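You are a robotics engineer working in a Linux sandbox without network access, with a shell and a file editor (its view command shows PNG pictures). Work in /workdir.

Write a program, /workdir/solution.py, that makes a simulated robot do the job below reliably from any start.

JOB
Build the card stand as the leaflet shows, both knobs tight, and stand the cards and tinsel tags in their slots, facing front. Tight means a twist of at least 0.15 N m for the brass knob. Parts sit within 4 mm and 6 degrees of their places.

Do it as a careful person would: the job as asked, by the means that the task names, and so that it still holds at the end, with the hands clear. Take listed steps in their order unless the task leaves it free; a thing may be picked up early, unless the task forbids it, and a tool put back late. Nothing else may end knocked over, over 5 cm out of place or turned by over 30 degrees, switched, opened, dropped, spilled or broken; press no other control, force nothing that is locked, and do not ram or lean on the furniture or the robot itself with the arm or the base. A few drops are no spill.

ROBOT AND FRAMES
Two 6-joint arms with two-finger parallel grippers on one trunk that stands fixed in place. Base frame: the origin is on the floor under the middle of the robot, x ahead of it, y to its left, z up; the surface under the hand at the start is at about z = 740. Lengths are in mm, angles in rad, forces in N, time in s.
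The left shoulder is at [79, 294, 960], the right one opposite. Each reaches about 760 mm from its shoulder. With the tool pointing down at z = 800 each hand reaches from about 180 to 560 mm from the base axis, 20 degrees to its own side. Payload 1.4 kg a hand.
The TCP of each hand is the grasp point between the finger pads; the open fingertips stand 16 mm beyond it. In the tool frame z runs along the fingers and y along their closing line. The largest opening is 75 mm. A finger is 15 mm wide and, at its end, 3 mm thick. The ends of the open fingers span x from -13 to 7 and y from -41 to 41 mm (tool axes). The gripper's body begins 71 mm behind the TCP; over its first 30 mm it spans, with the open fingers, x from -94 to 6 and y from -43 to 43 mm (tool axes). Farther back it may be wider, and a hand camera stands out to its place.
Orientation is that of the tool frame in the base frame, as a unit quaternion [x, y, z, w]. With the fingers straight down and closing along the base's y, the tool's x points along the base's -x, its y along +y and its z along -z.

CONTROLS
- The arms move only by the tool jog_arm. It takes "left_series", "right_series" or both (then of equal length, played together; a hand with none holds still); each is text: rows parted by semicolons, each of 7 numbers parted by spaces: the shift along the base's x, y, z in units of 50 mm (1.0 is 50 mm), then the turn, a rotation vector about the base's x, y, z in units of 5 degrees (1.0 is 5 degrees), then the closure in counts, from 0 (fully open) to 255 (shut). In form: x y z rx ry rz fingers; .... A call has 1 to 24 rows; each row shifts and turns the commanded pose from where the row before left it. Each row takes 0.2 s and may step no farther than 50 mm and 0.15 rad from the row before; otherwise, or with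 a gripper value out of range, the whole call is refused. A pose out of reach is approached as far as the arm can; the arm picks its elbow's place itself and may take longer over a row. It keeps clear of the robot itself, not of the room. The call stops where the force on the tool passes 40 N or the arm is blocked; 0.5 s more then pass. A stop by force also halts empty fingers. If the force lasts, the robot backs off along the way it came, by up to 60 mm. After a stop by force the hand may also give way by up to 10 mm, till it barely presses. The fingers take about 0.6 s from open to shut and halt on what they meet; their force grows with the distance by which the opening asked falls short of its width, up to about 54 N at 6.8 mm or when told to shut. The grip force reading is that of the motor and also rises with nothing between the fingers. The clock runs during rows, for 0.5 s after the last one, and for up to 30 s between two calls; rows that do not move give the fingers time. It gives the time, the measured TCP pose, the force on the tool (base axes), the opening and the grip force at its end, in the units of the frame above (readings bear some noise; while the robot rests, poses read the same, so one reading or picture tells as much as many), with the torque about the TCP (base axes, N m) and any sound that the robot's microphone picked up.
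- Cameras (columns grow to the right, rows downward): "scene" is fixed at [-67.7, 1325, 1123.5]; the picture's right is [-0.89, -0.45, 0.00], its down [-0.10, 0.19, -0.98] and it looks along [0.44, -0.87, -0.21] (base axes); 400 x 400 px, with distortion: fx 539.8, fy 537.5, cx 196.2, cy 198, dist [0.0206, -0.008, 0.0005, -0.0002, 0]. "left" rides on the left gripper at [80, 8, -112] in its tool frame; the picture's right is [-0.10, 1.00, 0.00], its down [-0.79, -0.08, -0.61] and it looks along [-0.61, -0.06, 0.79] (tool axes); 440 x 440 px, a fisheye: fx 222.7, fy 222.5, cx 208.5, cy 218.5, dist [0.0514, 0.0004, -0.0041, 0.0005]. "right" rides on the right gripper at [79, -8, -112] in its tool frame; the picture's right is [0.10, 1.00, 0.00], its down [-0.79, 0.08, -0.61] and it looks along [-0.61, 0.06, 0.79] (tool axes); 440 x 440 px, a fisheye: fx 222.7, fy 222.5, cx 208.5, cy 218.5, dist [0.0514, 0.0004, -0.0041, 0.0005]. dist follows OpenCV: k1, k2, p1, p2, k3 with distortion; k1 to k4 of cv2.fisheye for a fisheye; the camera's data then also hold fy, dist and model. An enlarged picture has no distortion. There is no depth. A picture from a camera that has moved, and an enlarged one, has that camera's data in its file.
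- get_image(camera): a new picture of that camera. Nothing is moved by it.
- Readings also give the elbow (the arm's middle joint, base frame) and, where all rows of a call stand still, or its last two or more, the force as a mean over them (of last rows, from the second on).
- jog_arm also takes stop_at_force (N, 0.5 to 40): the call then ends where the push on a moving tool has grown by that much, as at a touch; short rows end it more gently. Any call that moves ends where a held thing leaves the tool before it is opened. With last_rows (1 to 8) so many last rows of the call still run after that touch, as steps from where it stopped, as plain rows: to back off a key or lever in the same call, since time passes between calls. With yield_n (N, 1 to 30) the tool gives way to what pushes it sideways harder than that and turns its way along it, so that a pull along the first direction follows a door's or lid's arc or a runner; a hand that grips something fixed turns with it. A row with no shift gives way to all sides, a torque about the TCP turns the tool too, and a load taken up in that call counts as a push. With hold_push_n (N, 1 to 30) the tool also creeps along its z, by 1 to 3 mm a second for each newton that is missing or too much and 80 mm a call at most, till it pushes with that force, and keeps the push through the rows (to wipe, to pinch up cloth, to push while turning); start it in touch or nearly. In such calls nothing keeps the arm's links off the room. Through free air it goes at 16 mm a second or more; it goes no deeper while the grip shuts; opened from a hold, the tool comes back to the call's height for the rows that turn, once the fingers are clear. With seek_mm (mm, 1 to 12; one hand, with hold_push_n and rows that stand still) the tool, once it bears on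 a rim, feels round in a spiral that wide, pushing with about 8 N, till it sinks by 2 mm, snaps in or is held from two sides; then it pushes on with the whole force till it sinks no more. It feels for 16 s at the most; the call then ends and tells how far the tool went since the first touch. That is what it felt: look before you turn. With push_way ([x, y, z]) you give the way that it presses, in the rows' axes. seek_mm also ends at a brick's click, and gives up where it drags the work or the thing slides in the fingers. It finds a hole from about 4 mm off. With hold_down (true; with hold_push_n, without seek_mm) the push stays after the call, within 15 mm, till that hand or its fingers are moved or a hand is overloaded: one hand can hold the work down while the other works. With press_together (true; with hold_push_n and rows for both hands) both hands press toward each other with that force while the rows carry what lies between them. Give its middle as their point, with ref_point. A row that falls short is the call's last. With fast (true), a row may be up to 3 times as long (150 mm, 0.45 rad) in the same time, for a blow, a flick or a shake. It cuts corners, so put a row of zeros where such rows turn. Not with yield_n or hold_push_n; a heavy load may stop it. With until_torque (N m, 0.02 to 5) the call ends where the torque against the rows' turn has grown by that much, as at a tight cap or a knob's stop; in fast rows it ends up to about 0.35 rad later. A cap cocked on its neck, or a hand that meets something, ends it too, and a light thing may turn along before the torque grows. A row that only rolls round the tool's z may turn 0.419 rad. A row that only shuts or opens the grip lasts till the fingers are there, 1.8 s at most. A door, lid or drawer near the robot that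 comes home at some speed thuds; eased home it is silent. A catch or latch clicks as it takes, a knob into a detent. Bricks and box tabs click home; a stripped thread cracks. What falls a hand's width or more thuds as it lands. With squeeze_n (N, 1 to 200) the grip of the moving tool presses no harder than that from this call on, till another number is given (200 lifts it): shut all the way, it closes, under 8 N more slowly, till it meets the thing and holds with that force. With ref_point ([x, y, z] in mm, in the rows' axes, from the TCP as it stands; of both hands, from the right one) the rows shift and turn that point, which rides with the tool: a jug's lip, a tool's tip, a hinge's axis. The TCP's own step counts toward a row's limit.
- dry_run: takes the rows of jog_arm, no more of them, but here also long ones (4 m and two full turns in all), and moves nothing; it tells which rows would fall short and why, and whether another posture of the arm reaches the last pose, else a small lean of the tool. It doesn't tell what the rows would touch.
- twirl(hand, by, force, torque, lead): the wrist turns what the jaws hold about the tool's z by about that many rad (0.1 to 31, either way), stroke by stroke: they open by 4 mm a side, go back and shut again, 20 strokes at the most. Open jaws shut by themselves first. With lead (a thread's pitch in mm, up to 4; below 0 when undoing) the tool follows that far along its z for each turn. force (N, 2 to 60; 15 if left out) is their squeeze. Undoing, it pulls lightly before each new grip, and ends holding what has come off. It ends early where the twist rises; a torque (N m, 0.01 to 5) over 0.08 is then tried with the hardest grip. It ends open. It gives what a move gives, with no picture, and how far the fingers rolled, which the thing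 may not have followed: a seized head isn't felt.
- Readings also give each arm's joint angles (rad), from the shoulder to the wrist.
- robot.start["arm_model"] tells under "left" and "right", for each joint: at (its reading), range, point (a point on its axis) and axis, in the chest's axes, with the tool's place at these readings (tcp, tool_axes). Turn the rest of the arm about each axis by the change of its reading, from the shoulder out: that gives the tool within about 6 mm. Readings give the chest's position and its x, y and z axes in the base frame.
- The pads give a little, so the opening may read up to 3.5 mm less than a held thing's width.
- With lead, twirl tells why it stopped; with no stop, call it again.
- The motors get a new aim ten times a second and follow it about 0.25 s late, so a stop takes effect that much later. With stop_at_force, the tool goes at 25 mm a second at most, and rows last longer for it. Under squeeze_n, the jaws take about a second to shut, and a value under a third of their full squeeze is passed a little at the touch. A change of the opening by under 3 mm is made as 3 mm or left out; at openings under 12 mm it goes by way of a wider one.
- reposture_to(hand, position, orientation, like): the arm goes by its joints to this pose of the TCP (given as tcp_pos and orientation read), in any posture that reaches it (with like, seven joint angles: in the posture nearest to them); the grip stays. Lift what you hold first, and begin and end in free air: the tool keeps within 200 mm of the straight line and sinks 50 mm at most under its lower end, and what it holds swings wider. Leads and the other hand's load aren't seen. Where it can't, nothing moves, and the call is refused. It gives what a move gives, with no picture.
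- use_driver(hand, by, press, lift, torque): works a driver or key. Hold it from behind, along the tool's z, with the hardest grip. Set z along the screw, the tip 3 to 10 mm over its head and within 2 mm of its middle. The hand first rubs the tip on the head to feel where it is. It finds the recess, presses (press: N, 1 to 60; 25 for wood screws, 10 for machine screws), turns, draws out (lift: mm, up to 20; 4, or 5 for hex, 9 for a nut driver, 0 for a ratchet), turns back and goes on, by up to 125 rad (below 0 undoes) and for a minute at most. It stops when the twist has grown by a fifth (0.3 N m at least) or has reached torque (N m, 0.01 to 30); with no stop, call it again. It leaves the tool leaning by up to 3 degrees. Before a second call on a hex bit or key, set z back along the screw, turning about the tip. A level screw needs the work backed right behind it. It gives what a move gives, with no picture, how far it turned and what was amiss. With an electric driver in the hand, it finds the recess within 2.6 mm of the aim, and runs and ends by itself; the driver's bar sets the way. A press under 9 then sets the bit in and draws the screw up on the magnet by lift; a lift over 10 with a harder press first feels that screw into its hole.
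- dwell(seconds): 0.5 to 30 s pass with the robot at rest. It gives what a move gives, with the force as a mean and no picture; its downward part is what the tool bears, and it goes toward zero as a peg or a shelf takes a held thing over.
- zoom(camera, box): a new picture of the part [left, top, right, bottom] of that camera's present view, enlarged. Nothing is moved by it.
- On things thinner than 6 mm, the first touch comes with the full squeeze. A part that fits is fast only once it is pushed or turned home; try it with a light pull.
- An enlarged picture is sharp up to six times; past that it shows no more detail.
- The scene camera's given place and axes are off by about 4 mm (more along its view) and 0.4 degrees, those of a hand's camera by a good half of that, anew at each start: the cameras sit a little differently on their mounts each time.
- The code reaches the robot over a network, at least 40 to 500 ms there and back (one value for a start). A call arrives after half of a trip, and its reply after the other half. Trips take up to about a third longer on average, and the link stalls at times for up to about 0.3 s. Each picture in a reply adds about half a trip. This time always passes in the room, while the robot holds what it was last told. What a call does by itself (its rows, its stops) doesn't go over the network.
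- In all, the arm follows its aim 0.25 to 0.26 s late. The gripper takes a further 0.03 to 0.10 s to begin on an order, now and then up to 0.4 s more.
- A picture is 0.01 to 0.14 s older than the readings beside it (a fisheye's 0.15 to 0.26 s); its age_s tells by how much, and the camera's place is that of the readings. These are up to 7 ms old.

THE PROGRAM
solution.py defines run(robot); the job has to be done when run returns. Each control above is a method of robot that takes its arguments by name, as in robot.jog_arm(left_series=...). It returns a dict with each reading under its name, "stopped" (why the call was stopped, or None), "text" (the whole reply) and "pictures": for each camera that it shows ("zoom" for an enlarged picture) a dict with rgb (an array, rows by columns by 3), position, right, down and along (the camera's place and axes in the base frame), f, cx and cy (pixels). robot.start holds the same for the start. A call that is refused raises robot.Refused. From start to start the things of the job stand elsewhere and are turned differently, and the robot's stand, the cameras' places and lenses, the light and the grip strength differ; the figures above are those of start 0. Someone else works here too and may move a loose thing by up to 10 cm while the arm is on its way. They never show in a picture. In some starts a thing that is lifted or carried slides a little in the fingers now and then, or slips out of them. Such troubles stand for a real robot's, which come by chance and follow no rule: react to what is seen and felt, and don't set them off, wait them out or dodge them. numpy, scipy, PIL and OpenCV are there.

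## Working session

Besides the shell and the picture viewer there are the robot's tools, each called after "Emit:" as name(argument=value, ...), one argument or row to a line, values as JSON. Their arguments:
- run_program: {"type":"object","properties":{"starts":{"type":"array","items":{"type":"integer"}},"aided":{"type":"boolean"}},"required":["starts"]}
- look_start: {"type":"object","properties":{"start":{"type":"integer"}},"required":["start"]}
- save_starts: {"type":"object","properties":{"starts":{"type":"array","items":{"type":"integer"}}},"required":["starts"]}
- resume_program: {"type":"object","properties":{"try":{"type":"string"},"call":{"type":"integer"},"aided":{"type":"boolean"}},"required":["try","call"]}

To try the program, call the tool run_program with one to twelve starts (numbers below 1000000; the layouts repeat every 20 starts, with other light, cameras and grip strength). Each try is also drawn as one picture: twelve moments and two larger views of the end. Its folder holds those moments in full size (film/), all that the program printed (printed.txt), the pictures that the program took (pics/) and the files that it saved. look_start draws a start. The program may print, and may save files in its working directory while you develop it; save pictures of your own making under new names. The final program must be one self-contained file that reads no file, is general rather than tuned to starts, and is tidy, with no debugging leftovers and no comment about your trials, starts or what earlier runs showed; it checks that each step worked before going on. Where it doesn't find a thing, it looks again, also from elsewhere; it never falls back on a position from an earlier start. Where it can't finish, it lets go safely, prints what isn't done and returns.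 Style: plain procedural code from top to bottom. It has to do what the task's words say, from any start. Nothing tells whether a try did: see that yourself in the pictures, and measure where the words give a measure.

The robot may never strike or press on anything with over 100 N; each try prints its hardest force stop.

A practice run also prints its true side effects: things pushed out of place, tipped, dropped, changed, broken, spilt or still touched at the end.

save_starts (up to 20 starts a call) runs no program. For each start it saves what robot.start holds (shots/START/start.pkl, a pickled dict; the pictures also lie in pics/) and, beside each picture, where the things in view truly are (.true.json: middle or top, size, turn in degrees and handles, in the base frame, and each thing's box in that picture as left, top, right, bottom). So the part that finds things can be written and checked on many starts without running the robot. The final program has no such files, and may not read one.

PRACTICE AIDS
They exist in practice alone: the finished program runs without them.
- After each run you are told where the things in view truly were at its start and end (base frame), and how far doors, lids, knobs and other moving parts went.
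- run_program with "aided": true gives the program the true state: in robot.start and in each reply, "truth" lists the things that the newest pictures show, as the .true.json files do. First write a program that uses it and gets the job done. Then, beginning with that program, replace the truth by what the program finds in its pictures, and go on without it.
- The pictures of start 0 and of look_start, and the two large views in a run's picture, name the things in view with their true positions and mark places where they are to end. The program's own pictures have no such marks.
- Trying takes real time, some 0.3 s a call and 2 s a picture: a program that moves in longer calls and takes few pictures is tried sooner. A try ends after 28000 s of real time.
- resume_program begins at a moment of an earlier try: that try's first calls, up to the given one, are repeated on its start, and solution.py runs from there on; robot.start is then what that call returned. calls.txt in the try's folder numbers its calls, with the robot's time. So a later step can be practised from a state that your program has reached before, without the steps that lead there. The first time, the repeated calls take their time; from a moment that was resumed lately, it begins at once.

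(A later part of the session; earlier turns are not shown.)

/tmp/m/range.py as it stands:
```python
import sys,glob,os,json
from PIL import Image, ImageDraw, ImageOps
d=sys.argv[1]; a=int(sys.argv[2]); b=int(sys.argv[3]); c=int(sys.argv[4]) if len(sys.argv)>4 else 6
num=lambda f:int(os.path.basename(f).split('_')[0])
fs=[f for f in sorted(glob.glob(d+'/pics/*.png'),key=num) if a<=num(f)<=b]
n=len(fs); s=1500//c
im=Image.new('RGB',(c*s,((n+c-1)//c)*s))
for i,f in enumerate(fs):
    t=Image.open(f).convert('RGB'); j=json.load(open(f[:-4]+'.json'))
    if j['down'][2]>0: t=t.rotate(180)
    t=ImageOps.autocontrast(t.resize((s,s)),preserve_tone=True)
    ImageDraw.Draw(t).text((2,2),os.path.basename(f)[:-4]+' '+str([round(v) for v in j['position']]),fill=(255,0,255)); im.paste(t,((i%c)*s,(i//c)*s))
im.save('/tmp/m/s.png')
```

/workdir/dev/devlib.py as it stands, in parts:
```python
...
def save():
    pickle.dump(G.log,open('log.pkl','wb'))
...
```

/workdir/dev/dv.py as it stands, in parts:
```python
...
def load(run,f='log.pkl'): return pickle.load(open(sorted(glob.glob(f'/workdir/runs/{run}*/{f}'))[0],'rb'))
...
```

Emit:
run_program(
  starts=[192,212,204,205,206,207,208,209,210,211,213,232],
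)

```text
start 192: the program ran to its end; ended at 2317 s after 1160 calls; force stops 0; side effects: none; picture: runs/068_start192/film.png
truly, at the start (base frame, mm): stand base middle [484.0, 24.0, 768.0], turned -87.0 degrees; stepped side middle [304.0, -377.0, 804.0], turned -92.0 degrees; stepped side middle [384.0, -380.0, 804.0], turned -92.0 degrees; red rail middle [428.0, 299.0, 770.0], turned 0.0 degrees; green rail middle [462.0, 474.0, 763.0], turned -147.0 degrees; blue rail middle [428.0, 247.0, 770.0], turned 0.0 degrees; post middle [287.0, 50.0, 753.0], turned 78.0 degrees; post middle [330.0, 41.0, 753.0], turned 78.0 degrees; top bar middle [428.0, 351.0, 767.0], turned 0.0 degrees; tinsel tag middle [328.0, -255.0, 795.0], turned -92.0 degrees; tinsel tag middle [371.0, -256.0, 795.0], turned -92.0 degrees; tinsel tag middle [457.0, -259.0, 795.0], turned -92.0 degrees; tinsel tag middle [543.0, -262.0, 795.0], turned -92.0 degrees; tinsel tag middle [285.0, -253.0, 795.0], turned -92.0 degrees; tinsel tag middle [414.0, -258.0, 795.0], turned -92.0 degrees; tinsel tag middle [500.0, -260.0, 795.0], turned -92.0 degrees
truly, at the end (base frame, mm): stand base middle [472.0, 25.0, 768.0], turned -89.0 degrees; stepped side middle [451.0, 142.0, 806.0], turned 1.0 degrees; stepped side middle [457.0, -94.0, 806.0], turned 1.0 degrees; red rail middle [413.0, 24.0, 787.0], turned -89.0 degrees; green rail middle [454.0, 24.0, 825.0], turned 91.0 degrees; blue rail middle [494.0, 25.0, 863.0], turned -88.0 degrees; post middle [534.0, 175.0, 865.0], turned -90.0 degrees; post middle [541.0, -121.0, 865.0], turned -1.0 degrees; top bar middle [537.0, 27.0, 946.0], turned -88.0 degrees; tinsel tag middle [404.0, 142.0, 835.0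], turned -89.0 degrees; tinsel tag middle [406.0, 63.0, 835.0], turned -89.0 degrees; tinsel tag middle [408.0, -16.0, 835.0], turned -89.0 degrees; tinsel tag middle [410.0, -95.0, 835.0], turned -89.0 degrees; tinsel tag middle [445.0, 103.0, 873.0], turned -89.0 degrees; tinsel tag middle [447.0, 23.0, 873.0], turned -89.0 degrees; tinsel tag middle [449.0, -56.0, 873.0], turned -89.0 degrees
post 1: the place for the post 1 is not seen
post 1: the place for the post 1 is not seen
The stand is built and all cards and tags are in.

start 212: the program ran to its end; ended at 2682 s after 1199 calls; force stops 0; side effects: none; picture: runs/068_start212/film.png
truly, at the start (base frame, mm): stand base middle [484.0, 24.0, 768.0], turned -87.0 degrees; stepped side middle [304.0, -377.0, 804.0], turned -92.0 degrees; stepped side middle [384.0, -380.0, 804.0], turned -92.0 degrees; red rail middle [428.0, 299.0, 770.0], turned 0.0 degrees; green rail middle [462.0, 474.0, 763.0], turned -147.0 degrees; blue rail middle [428.0, 247.0, 770.0], turned 0.0 degrees; post middle [287.0, 50.0, 753.0], turned 78.0 degrees; post middle [330.0, 41.0, 753.0], turned 78.0 degrees; top bar middle [428.0, 351.0, 767.0], turned 0.0 degrees; tinsel tag middle [328.0, -255.0, 795.0], turned -92.0 degrees; tinsel tag middle [371.0, -256.0, 795.0], turned -92.0 degrees; tinsel tag middle [457.0, -259.0, 795.0], turned -92.0 degrees; tinsel tag middle [543.0, -262.0, 795.0], turned -92.0 degrees; tinsel tag middle [285.0, -253.0, 795.0], turned -92.0 degrees; tinsel tag middle [414.0, -258.0, 795.0], turned -92.0 degrees; tinsel tag middle [500.0, -260.0, 795.0], turned -92.0 degrees
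truly, at the end (base frame, mm): stand base middle [474.0, 23.0, 768.0], turned -89.0 degrees; stepped side middle [453.0, 141.0, 806.0], turned 1.0 degrees; stepped side middle [459.0, -95.0, 806.0], turned 1.0 degrees; red rail middle [416.0, 23.0, 787.0], turned -89.0 degrees; green rail middle [456.0, 23.0, 825.0], turned 91.0 degrees; blue rail middle [496.0, 24.0, 863.0], turned -89.0 degrees; post middle [537.0, 173.0, 865.0], turned -90.0 degrees; post middle [544.0, -123.0, 865.0], turned -1.0 degrees; top bar middle [540.0, 24.0, 946.0], turned -89.0 degrees; tinsel tag middle [407.0, 140.0, 835.0], turned -89.0 degrees; tinsel tag middle [409.0, 63.0, 835.0], turned -89.0 degrees; tinsel tag middle [411.0, -16.0, 835.0], turned -89.0 degrees; tinsel tag middle [412.0, -96.0, 835.0], turned -89.0 degrees; tinsel tag middle [448.0, 103.0, 873.0], turned -89.0 degrees; tinsel tag middle [450.0, 24.0, 873.0], turned -89.0 degrees; tinsel tag middle [452.0, -56.0, 873.0], turned -89.0 degrees
blue rail: the slots of the blue rail face another way
blue rail: the slots of the blue rail face another way
post 1: the place for the post 1 is not seen
winter card: the right hand does not get to its grip
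tag 4: the tag 4 does not sit right
The stand is built and all cards and tags are in.

start 204: the program ran to its end; ended at 2248 s after 1065 calls; force stops 0; side effects: none; picture: runs/068_start204/film.png
truly, at the start (base frame, mm): stand base middle [547.0, 47.0, 768.0], turned -88.0 degrees; stepped side middle [347.0, -341.0, 804.0], turned -89.0 degrees; stepped side middle [427.0, -340.0, 804.0], turned -89.0 degrees; red rail middle [456.0, 350.0, 770.0], turned -3.0 degrees; green rail middle [462.0, 454.0, 770.0], turned -3.0 degrees; blue rail middle [453.0, 298.0, 770.0], turned -3.0 degrees; post middle [353.0, 119.0, 753.0], turned 87.0 degrees; post middle [397.0, 117.0, 753.0], turned 87.0 degrees; top bar middle [459.0, 402.0, 767.0], turned -3.0 degrees; tinsel tag middle [364.0, -218.0, 795.0], turned -89.0 degrees; tinsel tag middle [407.0, -217.0, 795.0], turned -89.0 degrees; tinsel tag middle [493.0, -215.0, 795.0], turned -89.0 degrees; tinsel tag middle [579.0, -213.0, 795.0], turned -89.0 degrees; tinsel tag middle [321.0, -219.0, 795.0], turned -89.0 degrees; tinsel tag middle [450.0, -216.0, 795.0], turned -89.0 degrees; tinsel tag middle [536.0, -214.0, 795.0], turned -89.0 degrees
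truly, at the end (base frame, mm): stand base middle [487.0, 47.0, 768.0], turned -92.0 degrees; stepped side middle [473.0, 166.0, 806.0], turned -2.0 degrees; stepped side middle [465.0, -70.0, 806.0], turned -2.0 degrees; red rail middle [429.0, 48.0, 787.0], turned -92.0 degrees; green rail middle [469.0, 47.0, 825.0], turned -92.0 degrees; blue rail middle [509.0, 47.0, 863.0], turned -92.0 degrees; post middle [558.0, 193.0, 865.0], turned 176.0 degrees; post middle [548.0, -103.0, 865.0], turned -94.0 degrees; top bar middle [552.0, 44.0, 946.0], turned -92.0 degrees; tinsel tag middle [426.0, 166.0, 835.0], turned -92.0 degrees; tinsel tag middle [424.0, 88.0, 835.0], turned -92.0 degrees; tinsel tag middle [421.0, 9.0, 835.0], turned -92.0 degrees; tinsel tag middle [419.0, -70.0, 835.0], turned -92.0 degrees; tinsel tag middle [465.0, 126.0, 873.0], turned -92.0 degrees; tinsel tag middle [463.0, 48.0, 873.0], turned -92.0 degrees; tinsel tag middle [460.0, -31.0, 873.0], turned -92.0 degrees
rack: the rack does not slide
tag 2: no grip on the tag 2
tag 2: no grip on the tag 2
tag 2: no grip on the tag 2
The stand is built and all cards and tags are in.

start 205: the program ran to its end; ended at 2339 s after 1057 calls; force stops 0; side effects: none; picture: runs/068_start205/film.png
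truly, at the start (base frame, mm): stand base middle [424.0, 97.0, 768.0], turned -89.0 degrees; stepped side middle [232.0, -286.0, 804.0], turned -91.0 degrees; stepped side middle [312.0, -288.0, 804.0], turned -91.0 degrees; red rail middle [364.0, 405.0, 770.0], turned 2.0 degrees; green rail middle [360.0, 508.0, 770.0], turned 2.0 degrees; blue rail middle [366.0, 353.0, 770.0], turned 2.0 degrees; post middle [233.0, 131.0, 753.0], turned 84.0 degrees; post middle [277.0, 126.0, 753.0], turned 84.0 degrees; top bar middle [362.0, 457.0, 767.0], turned 2.0 degrees; tinsel tag middle [254.0, -164.0, 795.0], turned -91.0 degrees; tinsel tag middle [297.0, -164.0, 795.0], turned -91.0 degrees; tinsel tag middle [383.0, -166.0, 795.0], turned -91.0 degrees; tinsel tag middle [469.0, -167.0, 795.0], turned -91.0 degrees; tinsel tag middle [211.0, -163.0, 795.0], turned -91.0 degrees; tinsel tag middle [340.0, -165.0, 795.0], turned -91.0 degrees; tinsel tag middle [426.0, -167.0, 795.0], turned -91.0 degrees
truly, at the end (base frame, mm): stand base middle [424.0, 97.0, 768.0], turned -89.0 degrees; stepped side middle [404.0, 215.0, 806.0], turned 1.0 degrees; stepped side middle [409.0, -21.0, 806.0], turned 1.0 degrees; red rail middle [366.0, 95.0, 787.0], turned -89.0 degrees; green rail middle [406.0, 96.0, 825.0], turned -89.0 degrees; blue rail middle [447.0, 97.0, 863.0], turned -89.0 degrees; post middle [487.0, 247.0, 865.0], turned 0.0 degrees; post middle [494.0, -49.0, 865.0], turned -91.0 degrees; top bar middle [491.0, 98.0, 946.0], turned -89.0 degrees; tinsel tag middle [357.0, 214.0, 835.0], turned -89.0 degrees; tinsel tag middle [359.0, 135.0, 835.0], turned -89.0 degrees; tinsel tag middle [361.0, 56.0, 835.0], turned -89.0 degrees; tinsel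 tag middle [363.0, -23.0, 835.0], turned -89.0 degrees; tinsel tag middle [398.0, 175.0, 873.0], turned -89.0 degrees; tinsel tag middle [400.0, 97.0, 873.0], turned -89.0 degrees; tinsel tag middle [402.0, 17.0, 873.0], turned -89.0 degrees
navy card: a pose is out of reach
The stand is built and all cards and tags are in.

start 206: the program ran to its end; ended at 2779 s after 1157 calls; force stops 0; side effects: none; picture: runs/068_start206/film.png
truly, at the start (base frame, mm): stand base middle [545.0, 35.0, 768.0], turned -86.0 degrees; stepped side middle [325.0, -337.0, 804.0], turned -92.0 degrees; stepped side middle [405.0, -340.0, 804.0], turned -92.0 degrees; red rail middle [482.0, 345.0, 770.0], turned 10.0 degrees; green rail middle [489.0, 468.0, 770.0], turned -160.0 degrees; blue rail middle [491.0, 294.0, 770.0], turned 10.0 degrees; post middle [331.0, 113.0, 753.0], turned 78.0 degrees; post middle [374.0, 103.0, 753.0], turned 78.0 degrees; top bar middle [473.0, 397.0, 767.0], turned 10.0 degrees; tinsel tag middle [350.0, -215.0, 795.0], turned -92.0 degrees; tinsel tag middle [393.0, -216.0, 795.0], turned -92.0 degrees; tinsel tag middle [479.0, -219.0, 795.0], turned -92.0 degrees; tinsel tag middle [565.0, -223.0, 795.0], turned -92.0 degrees; tinsel tag middle [307.0, -213.0, 795.0], turned -92.0 degrees; tinsel tag middle [436.0, -218.0, 795.0], turned -92.0 degrees; tinsel tag middle [522.0, -221.0, 795.0], turned -92.0 degrees
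truly, at the end (base frame, mm): stand base middle [483.0, 34.0, 768.0], turned -91.0 degrees; stepped side middle [466.0, 153.0, 806.0], turned 0.0 degrees; stepped side middle [463.0, -83.0, 806.0], turned 0.0 degrees; red rail middle [424.0, 34.0, 787.0], turned -90.0 degrees; green rail middle [464.0, 34.0, 825.0], turned 90.0 degrees; blue rail middle [504.0, 34.0, 863.0], turned -90.0 degrees; post middle [550.0, 182.0, 865.0], turned -92.0 degrees; post middle [547.0, -114.0, 865.0], turned -3.0 degrees; top bar middle [549.0, 33.0, 946.0], turned -91.0 degrees; tinsel tag middle [419.0, 152.0, 835.0], turned -90.0 degrees; tinsel tag middle [418.0, 75.0, 835.0], turned -90.0 degrees; tinsel tag middle [418.0, -5.0, 835.0], turned -90.0 degrees; tinsel tag middle [418.0, -84.0, 835.0], turned -90.0 degrees; tinsel tag middle [459.0, 114.0, 873.0], turned -90.0 degrees; tinsel tag middle [458.0, 34.0, 873.0], turned -90.0 degrees; tinsel tag middle [458.0, -45.0, 873.0], turned -90.0 degrees
The stand is built and all cards and tags are in.

start 207: the program ran to its end; ended at 2310 s after 1153 calls; force stops 0; side effects: none; picture: runs/068_start207/film.png
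truly, at the start (base frame, mm): stand base middle [507.0, 15.0, 768.0], turned -98.0 degrees; stepped side middle [356.0, -386.0, 804.0], turned -91.0 degrees; stepped side middle [436.0, -388.0, 804.0], turned -91.0 degrees; red rail middle [461.0, 298.0, 770.0], turned -1.0 degrees; green rail middle [428.0, 415.0, 770.0], turned 2.0 degrees; blue rail middle [460.0, 246.0, 770.0], turned -1.0 degrees; post middle [305.0, 30.0, 753.0], turned 91.0 degrees; post middle [349.0, 31.0, 753.0], turned 91.0 degrees; top bar middle [462.0, 350.0, 767.0], turned -1.0 degrees; tinsel tag middle [378.0, -264.0, 795.0], turned -91.0 degrees; tinsel tag middle [421.0, -264.0, 795.0], turned -91.0 degrees; tinsel tag middle [507.0, -265.0, 795.0], turned -91.0 degrees; tinsel tag middle [593.0, -267.0, 795.0], turned -91.0 degrees; tinsel tag middle [335.0, -263.0, 795.0], turned -91.0 degrees; tinsel tag middle [464.0, -265.0, 795.0], turned -91.0 degrees; tinsel tag middle [550.0, -266.0, 795.0], turned -91.0 degrees
truly, at the end (base frame, mm): stand base middle [470.0, 14.0, 768.0], turned -91.0 degrees; stepped side middle [454.0, 132.0, 806.0], turned -1.0 degrees; stepped side middle [450.0, -104.0, 806.0], turned -1.0 degrees; red rail middle [412.0, 14.0, 787.0], turned -91.0 degrees; green rail middle [452.0, 13.0, 825.0], turned -91.0 degrees; blue rail middle [492.0, 14.0, 863.0], turned -91.0 degrees; post middle [539.0, 160.0, 865.0], turned -93.0 degrees; post middle [533.0, -136.0, 865.0], turned -3.0 degrees; top bar middle [535.0, 12.0, 946.0], turned -91.0 degrees; tinsel tag middle [407.0, 133.0, 835.0], turned -91.0 degrees; tinsel tag middle [406.0, 54.0, 835.0], turned -91.0 degrees; tinsel tag middle [405.0, -25.0, 835.0], turned -91.0 degrees;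 tinsel tag middle [403.0, -104.0, 835.0], turned -91.0 degrees; tinsel tag middle [447.0, 93.0, 873.0], turned -91.0 degrees; tinsel tag middle [446.0, 14.0, 873.0], turned -91.0 degrees; tinsel tag middle [444.0, -66.0, 873.0], turned -91.0 degrees
red rail: no grip on the red rail
The stand is built and all cards and tags are in.

start 208: the program ran to its end; ended at 2530 s after 1168 calls; force stops 0; side effects: none; picture: runs/068_start208/film.png
truly, at the start (base frame, mm): stand base middle [506.0, 44.0, 768.0], turned -97.0 degrees; stepped side middle [354.0, -331.0, 804.0], turned -92.0 degrees; stepped side middle [434.0, -333.0, 804.0], turned -92.0 degrees; red rail middle [460.0, 348.0, 770.0], turned -5.0 degrees; green rail middle [505.0, 513.0, 751.0], turned 169.0 degrees; blue rail middle [455.0, 297.0, 770.0], turned -5.0 degrees; post middle [304.0, 104.0, 753.0], turned 85.0 degrees; post middle [347.0, 101.0, 753.0], turned 85.0 degrees; top bar middle [464.0, 400.0, 767.0], turned -5.0 degrees; tinsel tag middle [378.0, -208.0, 795.0], turned -92.0 degrees; tinsel tag middle [420.0, -210.0, 795.0], turned -92.0 degrees; tinsel tag middle [506.0, -212.0, 795.0], turned -92.0 degrees; tinsel tag middle [592.0, -214.0, 795.0], turned -92.0 degrees; tinsel tag middle [334.0, -207.0, 795.0], turned -92.0 degrees; tinsel tag middle [464.0, -211.0, 795.0], turned -92.0 degrees; tinsel tag middle [549.0, -213.0, 795.0], turned -92.0 degrees
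truly, at the end (base frame, mm): stand base middle [477.0, 44.0, 768.0], turned -90.0 degrees; stepped side middle [459.0, 162.0, 806.0], turned 0.0 degrees; stepped side middle [458.0, -74.0, 806.0], turned 0.0 degrees; red rail middle [418.0, 44.0, 787.0], turned -90.0 degrees; green rail middle [458.0, 44.0, 825.0], turned 90.0 degrees; blue rail middle [498.0, 44.0, 863.0], turned -90.0 degrees; post middle [543.0, 192.0, 865.0], turned -89.0 degrees; post middle [542.0, -104.0, 865.0], turned -2.0 degrees; top bar middle [543.0, 44.0, 946.0], turned -90.0 degrees; tinsel tag middle [412.0, 162.0, 835.0], turned -90.0 degrees; tinsel tag middle [412.0, 84.0, 835.0], turned -90.0 degrees; tinsel tag middle [411.0, 5.0, 835.0], turned -90.0 degrees; tinsel tag middle [411.0, -74.0, 835.0], turned -90.0 degrees; tinsel tag middle [452.0, 123.0, 873.0], turned -90.0 degrees; tinsel tag middle [452.0, 44.0, 873.0], turned -90.0 degrees; tinsel tag middle [451.0, -34.0, 873.0], turned -90.0 degrees
blue rail: stopped in row 12 (left hand): the held thing left the tool; the commanded pose is now the measured one
rack: the rack does not slide
rack: the rack is not where it was
rack: the rack is not where it was
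The stand is built and all cards and tags are in.

start 209: the program ran to its end; ended at 2417 s after 1110 calls; force stops 0; side effects: none; picture: runs/068_start209/film.png
truly, at the start (base frame, mm): stand base middle [436.0, 119.0, 768.0], turned -86.0 degrees; stepped side middle [243.0, -280.0, 804.0], turned -90.0 degrees; stepped side middle [323.0, -280.0, 804.0], turned -90.0 degrees; red rail middle [378.0, 399.0, 770.0], turned 0.0 degrees; green rail middle [393.0, 564.0, 753.0], turned 1.0 degrees; blue rail middle [378.0, 347.0, 770.0], turned 0.0 degrees; post middle [209.0, 163.0, 753.0], turned 88.0 degrees; post middle [253.0, 161.0, 753.0], turned 88.0 degrees; top bar middle [378.0, 451.0, 767.0], turned 0.0 degrees; tinsel tag middle [264.0, -157.0, 795.0], turned -90.0 degrees; tinsel tag middle [306.0, -157.0, 795.0], turned -90.0 degrees; tinsel tag middle [392.0, -157.0, 795.0], turned -90.0 degrees; tinsel tag middle [478.0, -157.0, 795.0], turned -90.0 degrees; tinsel tag middle [220.0, -157.0, 795.0], turned -90.0 degrees; tinsel tag middle [350.0, -157.0, 795.0], turned -90.0 degrees; tinsel tag middle [435.0, -157.0, 795.0], turned -90.0 degrees
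truly, at the end (base frame, mm): stand base middle [436.0, 119.0, 768.0], turned -86.0 degrees; stepped side middle [409.0, 236.0, 806.0], turned 5.0 degrees; stepped side middle [426.0, 0.0, 806.0], turned 5.0 degrees; red rail middle [378.0, 114.0, 787.0], turned -86.0 degrees; green rail middle [418.0, 118.0, 825.0], turned -86.0 degrees; blue rail middle [458.0, 121.0, 863.0], turned -86.0 degrees; post middle [490.0, 272.0, 865.0], turned 94.0 degrees; post middle [512.0, -23.0, 865.0], turned -88.0 degrees; top bar middle [502.0, 124.0, 946.0], turned -86.0 degrees; tinsel tag middle [362.0, 231.0, 835.0], turned -86.0 degrees; tinsel tag middle [368.0, 153.0, 835.0], turned -86.0 degrees; tinsel tag middle [374.0, 75.0, 835.0], turned -86.0 degrees; tinsel tag middle [381.0, -5.0, 835.0], turned -86.0 degrees; tinsel tag middle [405.0, 196.0, 873.0], turned -86.0 degrees; tinsel tag middle [411.0, 116.0, 873.0], turned -86.0 degrees; tinsel tag middle [417.0, 38.0, 873.0], turned -86.0 degrees
knob 0: stopped in row 6 (left hand): the held thing left the tool; the commanded pose is now the measured one
knob 0: cannot find the knob 0
knob 1: a pose is out of reach
The stand is built and all cards and tags are in.

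start 210: the program ran to its end; ended at 2610 s after 1257 calls; force stops 0; side effects: none; picture: runs/068_start210/film.png
truly, at the start (base frame, mm): stand base middle [532.0, -3.0, 768.0], turned -81.0 degrees; stepped side middle [322.0, -385.0, 804.0], turned -92.0 degrees; stepped side middle [402.0, -387.0, 804.0], turned -92.0 degrees; red rail middle [467.0, 304.0, 770.0], turned 10.0 degrees; green rail middle [464.0, 449.0, 764.0], turned 20.0 degrees; blue rail middle [476.0, 253.0, 770.0], turned 10.0 degrees; post middle [314.0, 48.0, 753.0], turned 98.0 degrees; post middle [357.0, 55.0, 753.0], turned 98.0 degrees; top bar middle [458.0, 355.0, 767.0], turned 10.0 degrees; tinsel tag middle [347.0, -263.0, 795.0], turned -92.0 degrees; tinsel tag middle [389.0, -264.0, 795.0], turned -92.0 degrees; tinsel tag middle [475.0, -267.0, 795.0], turned -92.0 degrees; tinsel tag middle [561.0, -270.0, 795.0], turned -92.0 degrees; tinsel tag middle [304.0, -261.0, 795.0], turned -92.0 degrees; tinsel tag middle [433.0, -265.0, 795.0], turned -92.0 degrees; tinsel tag middle [518.0, -268.0, 795.0], turned -92.0 degrees
truly, at the end (base frame, mm): stand base middle [481.0, 0.0, 768.0], turned -90.0 degrees; stepped side middle [463.0, 118.0, 806.0], turned 0.0 degrees; stepped side middle [463.0, -118.0, 806.0], turned 0.0 degrees; red rail middle [423.0, 1.0, 787.0], turned -90.0 degrees; green rail middle [463.0, -1.0, 825.0], turned -90.0 degrees; blue rail middle [503.0, 0.0, 863.0], turned -90.0 degrees; post middle [547.0, 148.0, 865.0], turned -91.0 degrees; post middle [548.0, -148.0, 865.0], turned -1.0 degrees; top bar middle [547.0, 0.0, 946.0], turned -90.0 degrees; tinsel tag middle [417.0, 119.0, 835.0], turned -90.0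 degrees; tinsel tag middle [417.0, 40.0, 835.0], turned -90.0 degrees; tinsel tag middle [417.0, -40.0, 835.0], turned -90.0 degrees; tinsel tag middle [419.0, -118.0, 835.0], turned -90.0 degrees; tinsel tag middle [457.0, 78.0, 873.0], turned -90.0 degrees; tinsel tag middle [457.0, 0.0, 873.0], turned -90.0 degrees; tinsel tag middle [457.0, -80.0, 873.0], turned -90.0 degrees
blue rail: the blue rail does not go in
blue rail: the blue rail does not go in
knob 1: stopped in row 9 (right hand): the held thing left the tool; the commanded pose is now the measured one
The stand is built and all cards and tags are in.

start 211: the program ran to its end; ended at 2677 s after 1268 calls; force stops 0; side effects: none; picture: runs/068_start211/film.png
truly, at the start (base frame, mm): stand base middle [539.0, 119.0, 768.0], turned -100.0 degrees; stepped side middle [349.0, -282.0, 804.0], turned -92.0 degrees; stepped side middle [429.0, -284.0, 804.0], turned -92.0 degrees; red rail middle [478.0, 399.0, 770.0], turned 0.0 degrees; green rail middle [444.0, 518.0, 770.0], turned 173.0 degrees; blue rail middle [478.0, 347.0, 770.0], turned 0.0 degrees; post middle [308.0, 139.0, 753.0], turned 99.0 degrees; post middle [352.0, 145.0, 753.0], turned 99.0 degrees; top bar middle [478.0, 451.0, 767.0], turned 0.0 degrees; tinsel tag middle [373.0, -160.0, 795.0], turned -92.0 degrees; tinsel tag middle [416.0, -161.0, 795.0], turned -92.0 degrees; tinsel tag middle [502.0, -163.0, 795.0], turned -92.0 degrees; tinsel tag middle [588.0, -165.0, 795.0], turned -92.0 degrees; tinsel tag middle [330.0, -158.0, 795.0], turned -92.0 degrees; tinsel tag middle [459.0, -162.0, 795.0], turned -92.0 degrees; tinsel tag middle [545.0, -164.0, 795.0], turned -92.0 degrees
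truly, at the end (base frame, mm): stand base middle [486.0, 117.0, 768.0], turned -91.0 degrees; stepped side middle [470.0, 235.0, 806.0], turned -1.0 degrees; stepped side middle [466.0, -1.0, 806.0], turned -1.0 degrees; red rail middle [428.0, 117.0, 787.0], turned -91.0 degrees; green rail middle [468.0, 117.0, 825.0], turned 89.0 degrees; blue rail middle [508.0, 115.0, 863.0], turned -91.0 degrees; post middle [554.0, 263.0, 865.0], turned 177.0 degrees; post middle [549.0, -32.0, 865.0], turned -92.0 degrees; top bar middle [552.0, 116.0, 946.0], turned 89.0 degrees; tinsel tag middle [424.0, 235.0, 835.0], turned -91.0 degrees; tinsel tag middle [422.0, 157.0, 835.0], turned -91.0 degrees; tinsel tag middle [421.0, 78.0, 835.0], turned -91.0 degrees; tinsel tag middle [419.0, -2.0, 835.0], turned -91.0 degrees; tinsel tag middle [463.0, 195.0, 873.0], turned -91.0 degrees; tinsel tag middle [462.0, 117.0, 873.0], turned -91.0 degrees; tinsel tag middle [460.0, 38.0, 873.0], turned -91.0 degrees
side 0: the left hand does not get to its grip
bar: the bar does not go in
tag 4: no grip on the tag 4
tag 4: no grip on the tag 4
The stand is built and all cards and tags are in.

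start 213: the program ran to its end; ended at 2421 s after 1075 calls; force stops 0; side effects: none; picture: runs/068_start213/film.png
truly, at the start (base frame, mm): stand base middle [428.0, 97.0, 768.0], turned -92.0 degrees; stepped side middle [250.0, -283.0, 804.0], turned -93.0 degrees; stepped side middle [330.0, -287.0, 804.0], turned -93.0 degrees; red rail middle [370.0, 388.0, 770.0], turned 0.0 degrees; green rail middle [387.0, 560.0, 759.0], turned -20.0 degrees; blue rail middle [369.0, 336.0, 770.0], turned 0.0 degrees; post middle [231.0, 151.0, 753.0], turned 86.0 degrees; post middle [274.0, 148.0, 753.0], turned 86.0 degrees; top bar middle [370.0, 440.0, 767.0], turned 0.0 degrees; tinsel tag middle [277.0, -161.0, 795.0], turned -93.0 degrees; tinsel tag middle [320.0, -164.0, 795.0], turned -93.0 degrees; tinsel tag middle [406.0, -168.0, 795.0], turned -93.0 degrees; tinsel tag middle [492.0, -173.0, 795.0], turned -93.0 degrees; tinsel tag middle [234.0, -159.0, 795.0], turned -93.0 degrees; tinsel tag middle [363.0, -166.0, 795.0], turned -93.0 degrees; tinsel tag middle [449.0, -171.0, 795.0], turned -93.0 degrees
truly, at the end (base frame, mm): stand base middle [428.0, 97.0, 768.0], turned -92.0 degrees; stepped side middle [415.0, 215.0, 806.0], turned -2.0 degrees; stepped side middle [405.0, -20.0, 806.0], turned -2.0 degrees; red rail middle [370.0, 99.0, 787.0], turned -92.0 degrees; green rail middle [410.0, 97.0, 825.0], turned -93.0 degrees; blue rail middle [450.0, 96.0, 863.0], turned 88.0 degrees; post middle [501.0, 242.0, 865.0], turned -94.0 degrees; post middle [488.0, -54.0, 865.0], turned -4.0 degrees; top bar middle [495.0, 95.0, 946.0], turned -92.0 degrees; tinsel tag middle [369.0, 218.0, 835.0], turned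 -92.0 degrees; tinsel tag middle [366.0, 139.0, 835.0], turned -92.0 degrees; tinsel tag middle [362.0, 59.0, 835.0], turned -92.0 degrees; tinsel tag middle [359.0, -19.0, 835.0], turned -92.0 degrees; tinsel tag middle [407.0, 177.0, 873.0], turned -93.0 degrees; tinsel tag middle [404.0, 98.0, 873.0], turned -93.0 degrees; tinsel tag middle [400.0, 19.0, 873.0], turned -93.0 degrees
red rail: the red rail is not where it was
The stand is built and all cards and tags are in.

start 232: the program ran to its end; ended at 1844 s after 846 calls; force stops 0; side effects: none; picture: runs/068_start232/film.png
truly, at the start (base frame, mm): stand base middle [484.0, 24.0, 768.0], turned -87.0 degrees; stepped side middle [304.0, -377.0, 804.0], turned -92.0 degrees; stepped side middle [384.0, -380.0, 804.0], turned -92.0 degrees; red rail middle [428.0, 299.0, 770.0], turned 0.0 degrees; green rail middle [462.0, 474.0, 763.0], turned -147.0 degrees; blue rail middle [428.0, 247.0, 770.0], turned 0.0 degrees; post middle [287.0, 50.0, 753.0], turned 78.0 degrees; post middle [330.0, 41.0, 753.0], turned 78.0 degrees; top bar middle [428.0, 351.0, 767.0], turned 0.0 degrees; tinsel tag middle [328.0, -255.0, 795.0], turned -92.0 degrees; tinsel tag middle [371.0, -256.0, 795.0], turned -92.0 degrees; tinsel tag middle [457.0, -259.0, 795.0], turned -92.0 degrees; tinsel tag middle [543.0, -262.0, 795.0], turned -92.0 degrees; tinsel tag middle [285.0, -253.0, 795.0], turned -92.0 degrees; tinsel tag middle [414.0, -258.0, 795.0], turned -92.0 degrees; tinsel tag middle [500.0, -260.0, 795.0], turned -92.0 degrees
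truly, at the end (base frame, mm): stand base middle [475.0, 32.0, 768.0], turned -82.0 degrees; stepped side middle [441.0, 147.0, 806.0], turned 8.0 degrees; stepped side middle [473.0, -87.0, 806.0], turned 8.0 degrees; red rail middle [417.0, 25.0, 787.0], turned -82.0 degrees; green rail middle [457.0, 29.0, 825.0], turned 98.0 degrees; blue rail middle [497.0, 35.0, 863.0], turned -82.0 degrees; post middle [520.0, 187.0, 865.0], turned -84.0 degrees; post middle [560.0, -106.0, 865.0], turned 8.0 degrees; top bar middle [540.0, 40.0, 946.0], turned -82.0 degrees; tinsel tag middle [328.0, -255.0, 795.0], turned -92.0 degrees; tinsel tag middle [371.0, -256.0, 795.0], turned -92.0 degrees; tinsel tag middle [457.0, -259.0, 795.0], turned -92.0 degrees; tinsel tag middle [543.0, -262.0, 795.0], turned -92.0 degrees; tinsel tag middle [285.0, -253.0, 795.0], turned -92.0 degrees; tinsel tag middle [414.0, -258.0, 795.0], turned -92.0 degrees; tinsel tag middle [500.0, -260.0, 795.0], turned -92.0 degrees
post 0: the post 0 does not sit right
post 0: the post 0 is not seen
post 0: the post 0 is not seen
post 0: the post 0 is not seen
post 0: the post 0 is not seen
knob 1: the knob 1 is not on its stud
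knob 1: cannot find the knob 1
knob 1: cannot find the knob 1
knob 1: cannot find the knob 1
knob 1: cannot find the knob 1
knob 1: cannot find the knob 1
knob 1: cannot find the knob 1
knob 1: cannot find the knob 1
knob 1: cannot find the knob 1
knob 1: cannot find the knob 1
Not done: knob 1, winter card, navy card, yellow card, tag 0, tag 3, tag 5, tag 1, tag 2, tag 4, tag 6
```

```bash
cd /workdir; mkdir -p bak/final_068; cp solution.py dev/p[1-9]_*.py bak/final_068/; cd runs; ls 068_start232/pics/*.png | sed 's#.*/##' | sort -n | awk -F_ '$1>560' | head -60 | tr '\n' ' '; python3 /tmp/m/range.py 068_start232 600 720 6
```

```text
561_zoom.png 566_right.png 567_zoom.png 571_zoom.png 574_zoom.png 582_zoom.png 583_zoom.png 586_zoom.png 587_zoom.png 595_zoom.png 596_zoom.png 603_zoom.png 604_zoom.png 607_zoom.png 609_zoom.png 612_zoom.png 615_zoom.png 616_zoom.png 617_zoom.png 636_zoom.png 637_zoom.png 654_zoom.png 655_zoom.png 656_zoom.png 676_zoom.png 677_zoom.png 697_zoom.png 698_zoom.png 699_zoom.png 721_zoom.png 722_zoom.png 738_zoom.png 739_zoom.png 750_zoom.png 758_zoom.png 759_zoom.png 760_zoom.png 761_zoom.png 764_zoom.png 765_zoom.png 771_zoom.png 772_zoom.png 780_zoom.png 781_zoom.png 785_zoom.png 787_zoom.png 789_zoom.png 792_zoom.png 793_zoom.png 794_zoom.png 803_right.png 805_zoom.png 808_zoom.png 811_left.png 812_left.png 814_right.png 816_zoom.png 819_zoom.png 823_left.png 824_left.png 
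```

View /tmp/m/s.png

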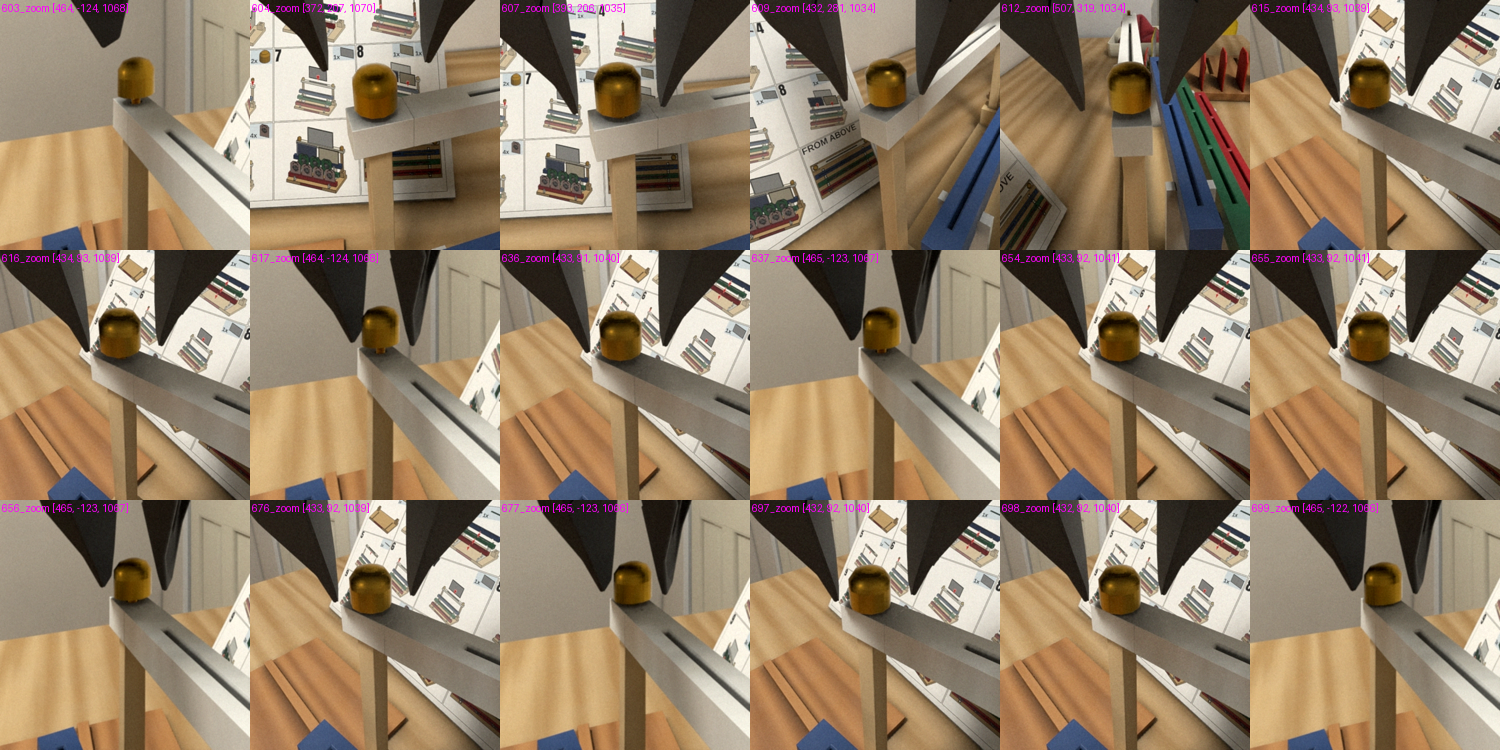

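```bash
cd /workdir/runs; python3 /tmp/m/range.py 068_start232 750 824 6
```

```text
(no output)
```

View /tmp/m/s.png

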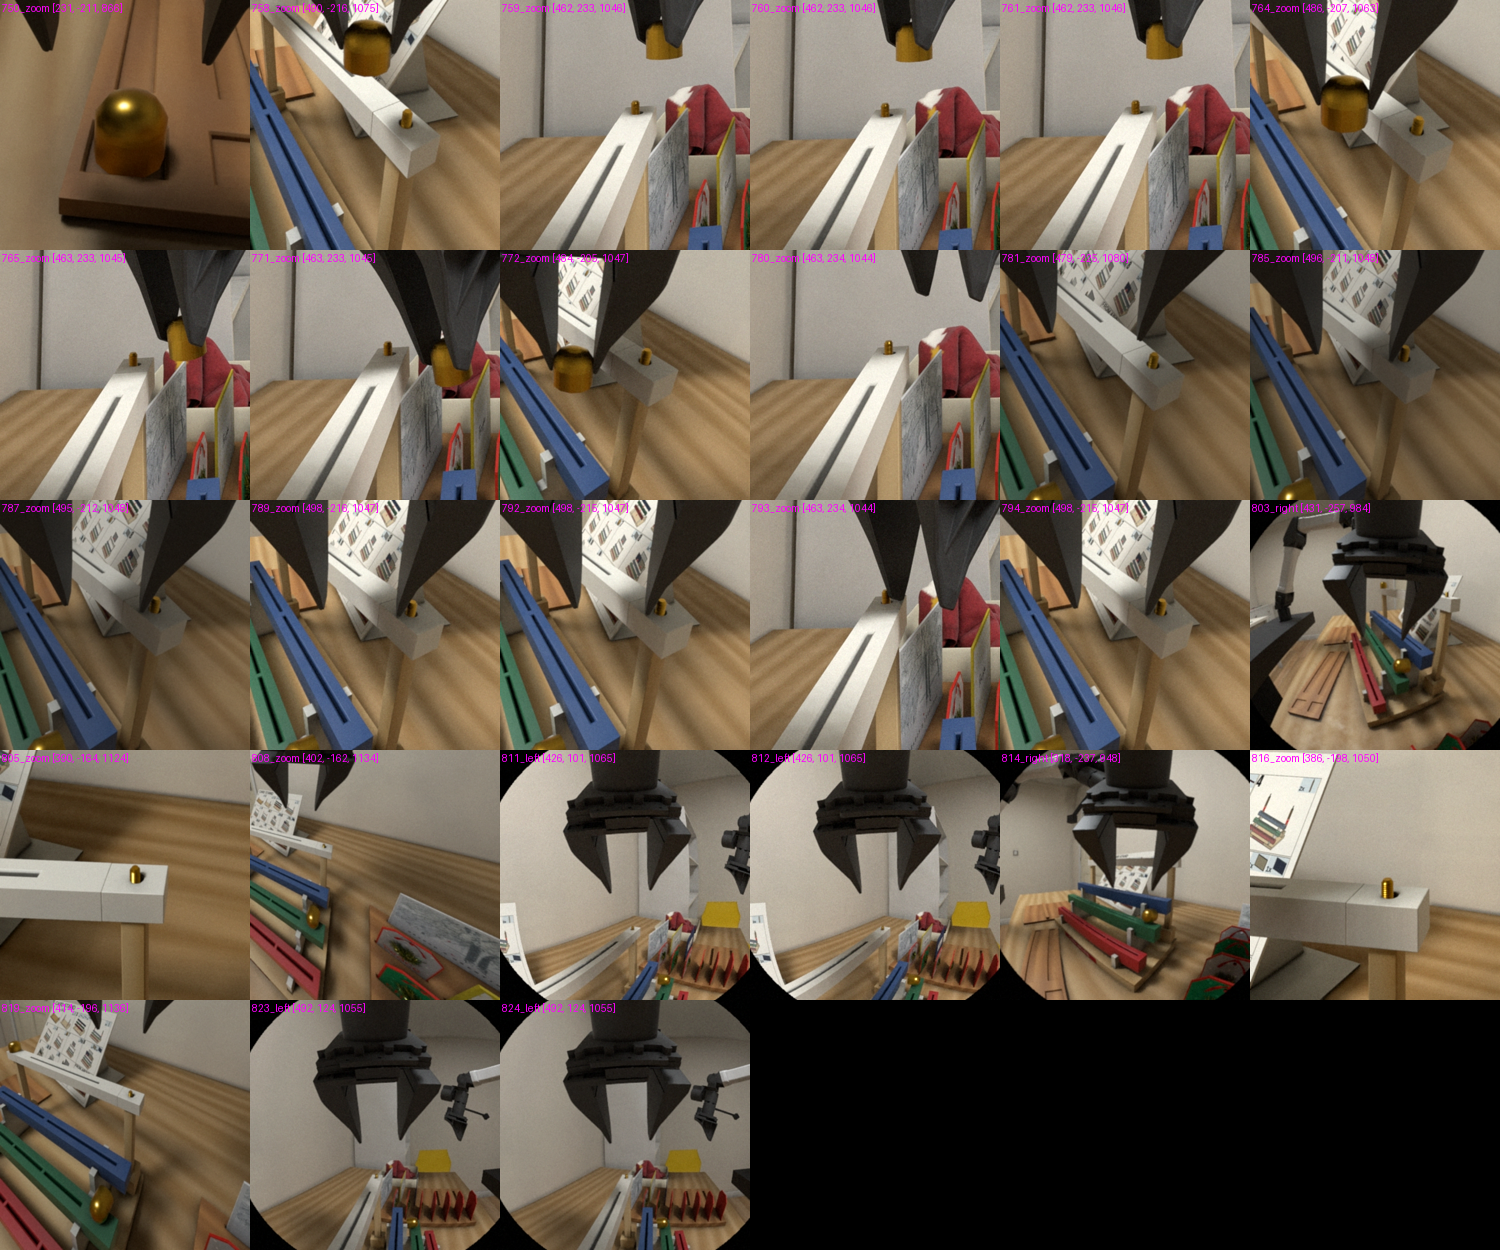

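```bash
cd /workdir/runs; cat > /tmp/m/pick.py <<'E'
import sys,glob,os,json
from PIL import Image, ImageDraw, ImageOps
d=sys.argv[1]; ns=[int(a) for a in sys.argv[2:]]; c=min(6,len(ns))
fs=[glob.glob(d+'/pics/%03d_*.png'%n)[0] for n in ns]
n=len(fs); s=1500//c
im=Image.new('RGB',(c*s,((n+c-1)//c)*s))
for i,f in enumerate(fs):
    t=Image.open(f).convert('RGB'); j=json.load(open(f[:-4]+'.json'))
    if j['down'][2]>0: t=t.rotate(180)
    t=ImageOps.autocontrast(t.resize((s,s)),preserve_tone=True)
    ImageDraw.Draw(t).text((2,2),os.path.basename(f)[:-4]+' '+str([round(v) for v in j['position']]),fill=(255,0,255)); im.paste(t,((i%c)*s,(i//c)*s))
im.save('/tmp/m/s.png')
E
python3 /tmp/m/pick.py 068_start232 617 699 721 722 738 739; ls 068_start232/film; awk '$1>655 && $1<700' 068_start232/calls.txt | awk '{printf "%s:%s:%s ", $1,$2,$4} END{print ""}' | sed 's/jog_arm/j/g; s/zoom/z/g'; cd ../dev; sed -n 5,36p p9_run.py; sed -n '/^def search(/,/^def [a-z_]*(/p' p6_look.py; sed -n '/^def play_of(/,/^def [a-z_]*(/p' p*.py; sed -n 5,10p p8_job.py; grep -n "^SWAY" p*.py
```

```text
00_0s.png
01_54s.png
02_104s.png
03_185s.png
04_296s.png
05_455s.png
06_629s.png
07_821s.png
08_1019s.png
09_1261s.png
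10_1557s.png
11_1844s.png
656:1448.6:j 657:1450.6:j 658:1452.1:j 659:1456.4:j 660:1456.7:z 661:1457.1:z 662:1460.0:j 663:1462.8:j 664:1464.9:j 665:1466.8:j 666:1468.8:j 667:1470.7:j 668:1472.6:j 669:1474.2:j 670:1478.6:j 671:1481.3:j 672:1483.4:j 673:1485.3:j 674:1486.5:j 675:1488.4:j 676:1488.6:z 677:1489.0:z 678:1492.0:j 679:1493.1:j 680:1494.5:j 681:1495.8:j 682:1497.2:j 683:1498.1:j 684:1499.2:j 685:1500.7:j 686:1502.4:j 687:1506.2:j 688:1506.4:z 689:1509.4:j 690:1512.8:j 691:1515.5:j 692:1516.6:j 693:1519.8:j 694:1523.5:j 695:1527.9:j 696:1528.1:z 697:1528.8:z 698:1529.9:z 699:1531.0:z 
def build(undone):
    """Follows the leaflet, striking each step off the list when it has worked."""
    survey()
    sort_tags()
    steps = leaflet_steps()
    frame_steps, card_steps = steps[:10], steps[10:]
    now.steps = {step.name: step for step in steps}
    undone[:] = now.steps
    stops = stops_for_base()
    for step in frame_steps:
        if step.name == "bar":                           # the posts have gone in close behind the rails
            undone += [rail.name for rail in steps[2:5] if not try_to(confirm, rail.name, rail)]
        if not (try_to(do_first_step, step.name, step, stops) if step is steps[0] else try_to(do_step, step.name, step)):
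            return
        undone.remove(step.name)
    home = pose_of("rack")
    try_to(slide_rack, "rack", shift(min(0, 235 - home[0, 3]), 0, 0) @ home)
    if hinders(*card_steps[1:3]):                        # the leaflet leaves the order in the blue rail free
        card_steps[1:3] = card_steps[2], card_steps[1]
    for step in card_steps:
        if not try_to(do_step, step.name, step):
            break
        undone.remove(step.name)
    else:
        undone += [rail.name for rail in steps[2:5] if not try_to(press_home, "base", rail)]
        undone += [step.name for step in card_steps if not try_to(confirm, step.name, step)]
    clear_hands()
    if not try_to(slide_rack, "rack", home, 9):         # lifted, since its front may hang over the table's edge
        undone.append("putting the rack back")


def clear_hands():
def search(camera, pic, name, middle, reach, headings=np.arange(0, 360, 3), raised=0.0):
    """Looks for a thing anywhere within reach of a point; raised is how far over the table it may lie."""
    kind, eye = now.things[name].kind, pose_of(camera + " camera")
    group = [(MODELS[now.things[n].kind], inv(pose_of(name)) @ pose_of(n)) for n in riders(name)]
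    seen_from = eye[:3, 3] - (*middle, TABLE_Z) if np.ptp(headings) < 90 else np.array([0, 0, 3000.0])
    rests, beam, found = [shift(0, 0, raised / 2) @ rest for rest in ways_to_lie(kind, (25, -25, 50, -50))], kind in BEAMS, []
    for rest in rests[:1] if beam else rests:
        pattern = template([(model, rest @ T) for model, T in group], seen_from)
        turns = headings[headings < 180] if beam else headings[::120 if rest[2, 2] > 0.9 else 10] if kind == "knob" else headings
        for score, T in search_plane(pic, eye, pattern, middle, reach, turns, 6):
            found += [(score, T, each) for each in (rests if beam else [rest])]
    found.sort(key=lambda guess: -guess[0])
    doubt = spread((15, 15, 0.3 + raised / 2), (0.05 + raised / 6, 0.05 + raised / 6, 3))
    guesses = [(score, (None, T @ rest, adjoint(inv(rest)) @ doubt @ adjoint(inv(rest)).T)) for score, T, rest in found[:12]]
    first = [guess for score, guess in guesses if score > 0.9 * found[0][0]]
    others = [guess for score, guess in guesses[len(first):] if score > 0.6 * found[0][0]]
    here = fit_thing(camera, pic, name, whole=True)
    beat = here.good * here.merit * (1.3 if now.things[name].parent else 0.99)
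    return best_guess(camera, pic, name, first, beat) or best_guess(camera, pic, name, others, beat) or here.good and measure(
        camera, pic, name, whole=True)


def holder_of(name):
def play_of(name):
    """How a thing may move unnoticed: in the fingers, on the table, or in its slot."""
    thing = now.things[name]
    if thing.parent in HANDS:
        turn = adjoint(inv(thing.pose) @ PAD)
        return turn @ spread((2, 0.05, 2), (0.05, 4, 0.05)) @ turn.T
    if thing.parent is None:
        turn = adjoint(inv(frame(thing.pose[:3, :3])))
        return turn @ spread((4, 4, 0.1 if thing.kind == "base" else 4), (0.02, 0.02, 1.2) if thing.kind == "base" else 1.5) @ turn.T
    return spread((1, 2, 3), (2, 2.5, 1))


def attach(name, parent):
def look(camera, names, points):
    """Measures these things in one picture. Gives their fits."""
    pic = take_picture(camera, points)
    return [measure(camera, pic, name) for name in names]


p8_job.py:209:SWAY = {"side": spread(0.3, (0.05, 1.2, 0.1)), "post": spread(0.2, (0.6, 0.6, 0.1)), "bar": spread((2, 2, 0.2), (0.1, 0.7, 0.5))}
```

View /tmp/m/s.png

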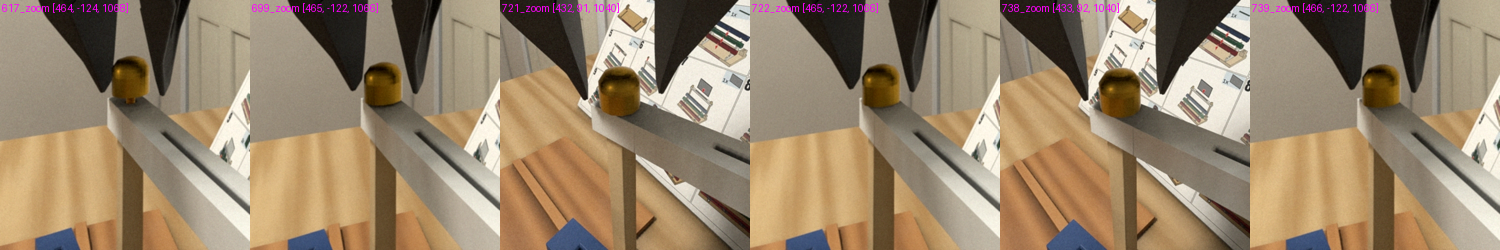

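```bash
cd /workdir/runs; python3 - <<'E'
from PIL import Image, ImageDraw
import glob
fs=sorted(glob.glob('068_start232/film/*.png'))[6:]
im=Image.new('RGB',(1500,760))
for i,f in enumerate(fs):
    t=Image.open(f).convert('RGB').crop((260,150,420,272)).resize((500,380),Image.LANCZOS); ImageDraw.Draw(t).text((3,3),f[-12:],fill=(255,0,255)); im.paste(t,(i%3*500,i//3*380))
im.save('/tmp/m/f.png')
E
ls 068_start232/pics/*.png | sed 's#.*/##' | sort -n | awk -F_ '$1>500 && $1<600' | tr '\n' ' '; python3 /tmp/m/range.py 068_start232 535 596 8
```

```text
501_zoom.png 503_zoom.png 504_zoom.png 510_zoom.png 511_zoom.png 515_zoom.png 517_zoom.png 519_zoom.png 520_zoom.png 522_zoom.png 524_left.png 527_left.png 534_left.png 535_right.png 545_right.png 546_zoom.png 548_zoom.png 549_zoom.png 553_right.png 554_zoom.png 560_right.png 561_zoom.png 566_right.png 567_zoom.png 571_zoom.png 574_zoom.png 582_zoom.png 583_zoom.png 586_zoom.png 587_zoom.png 595_zoom.png 596_zoom.png 
```

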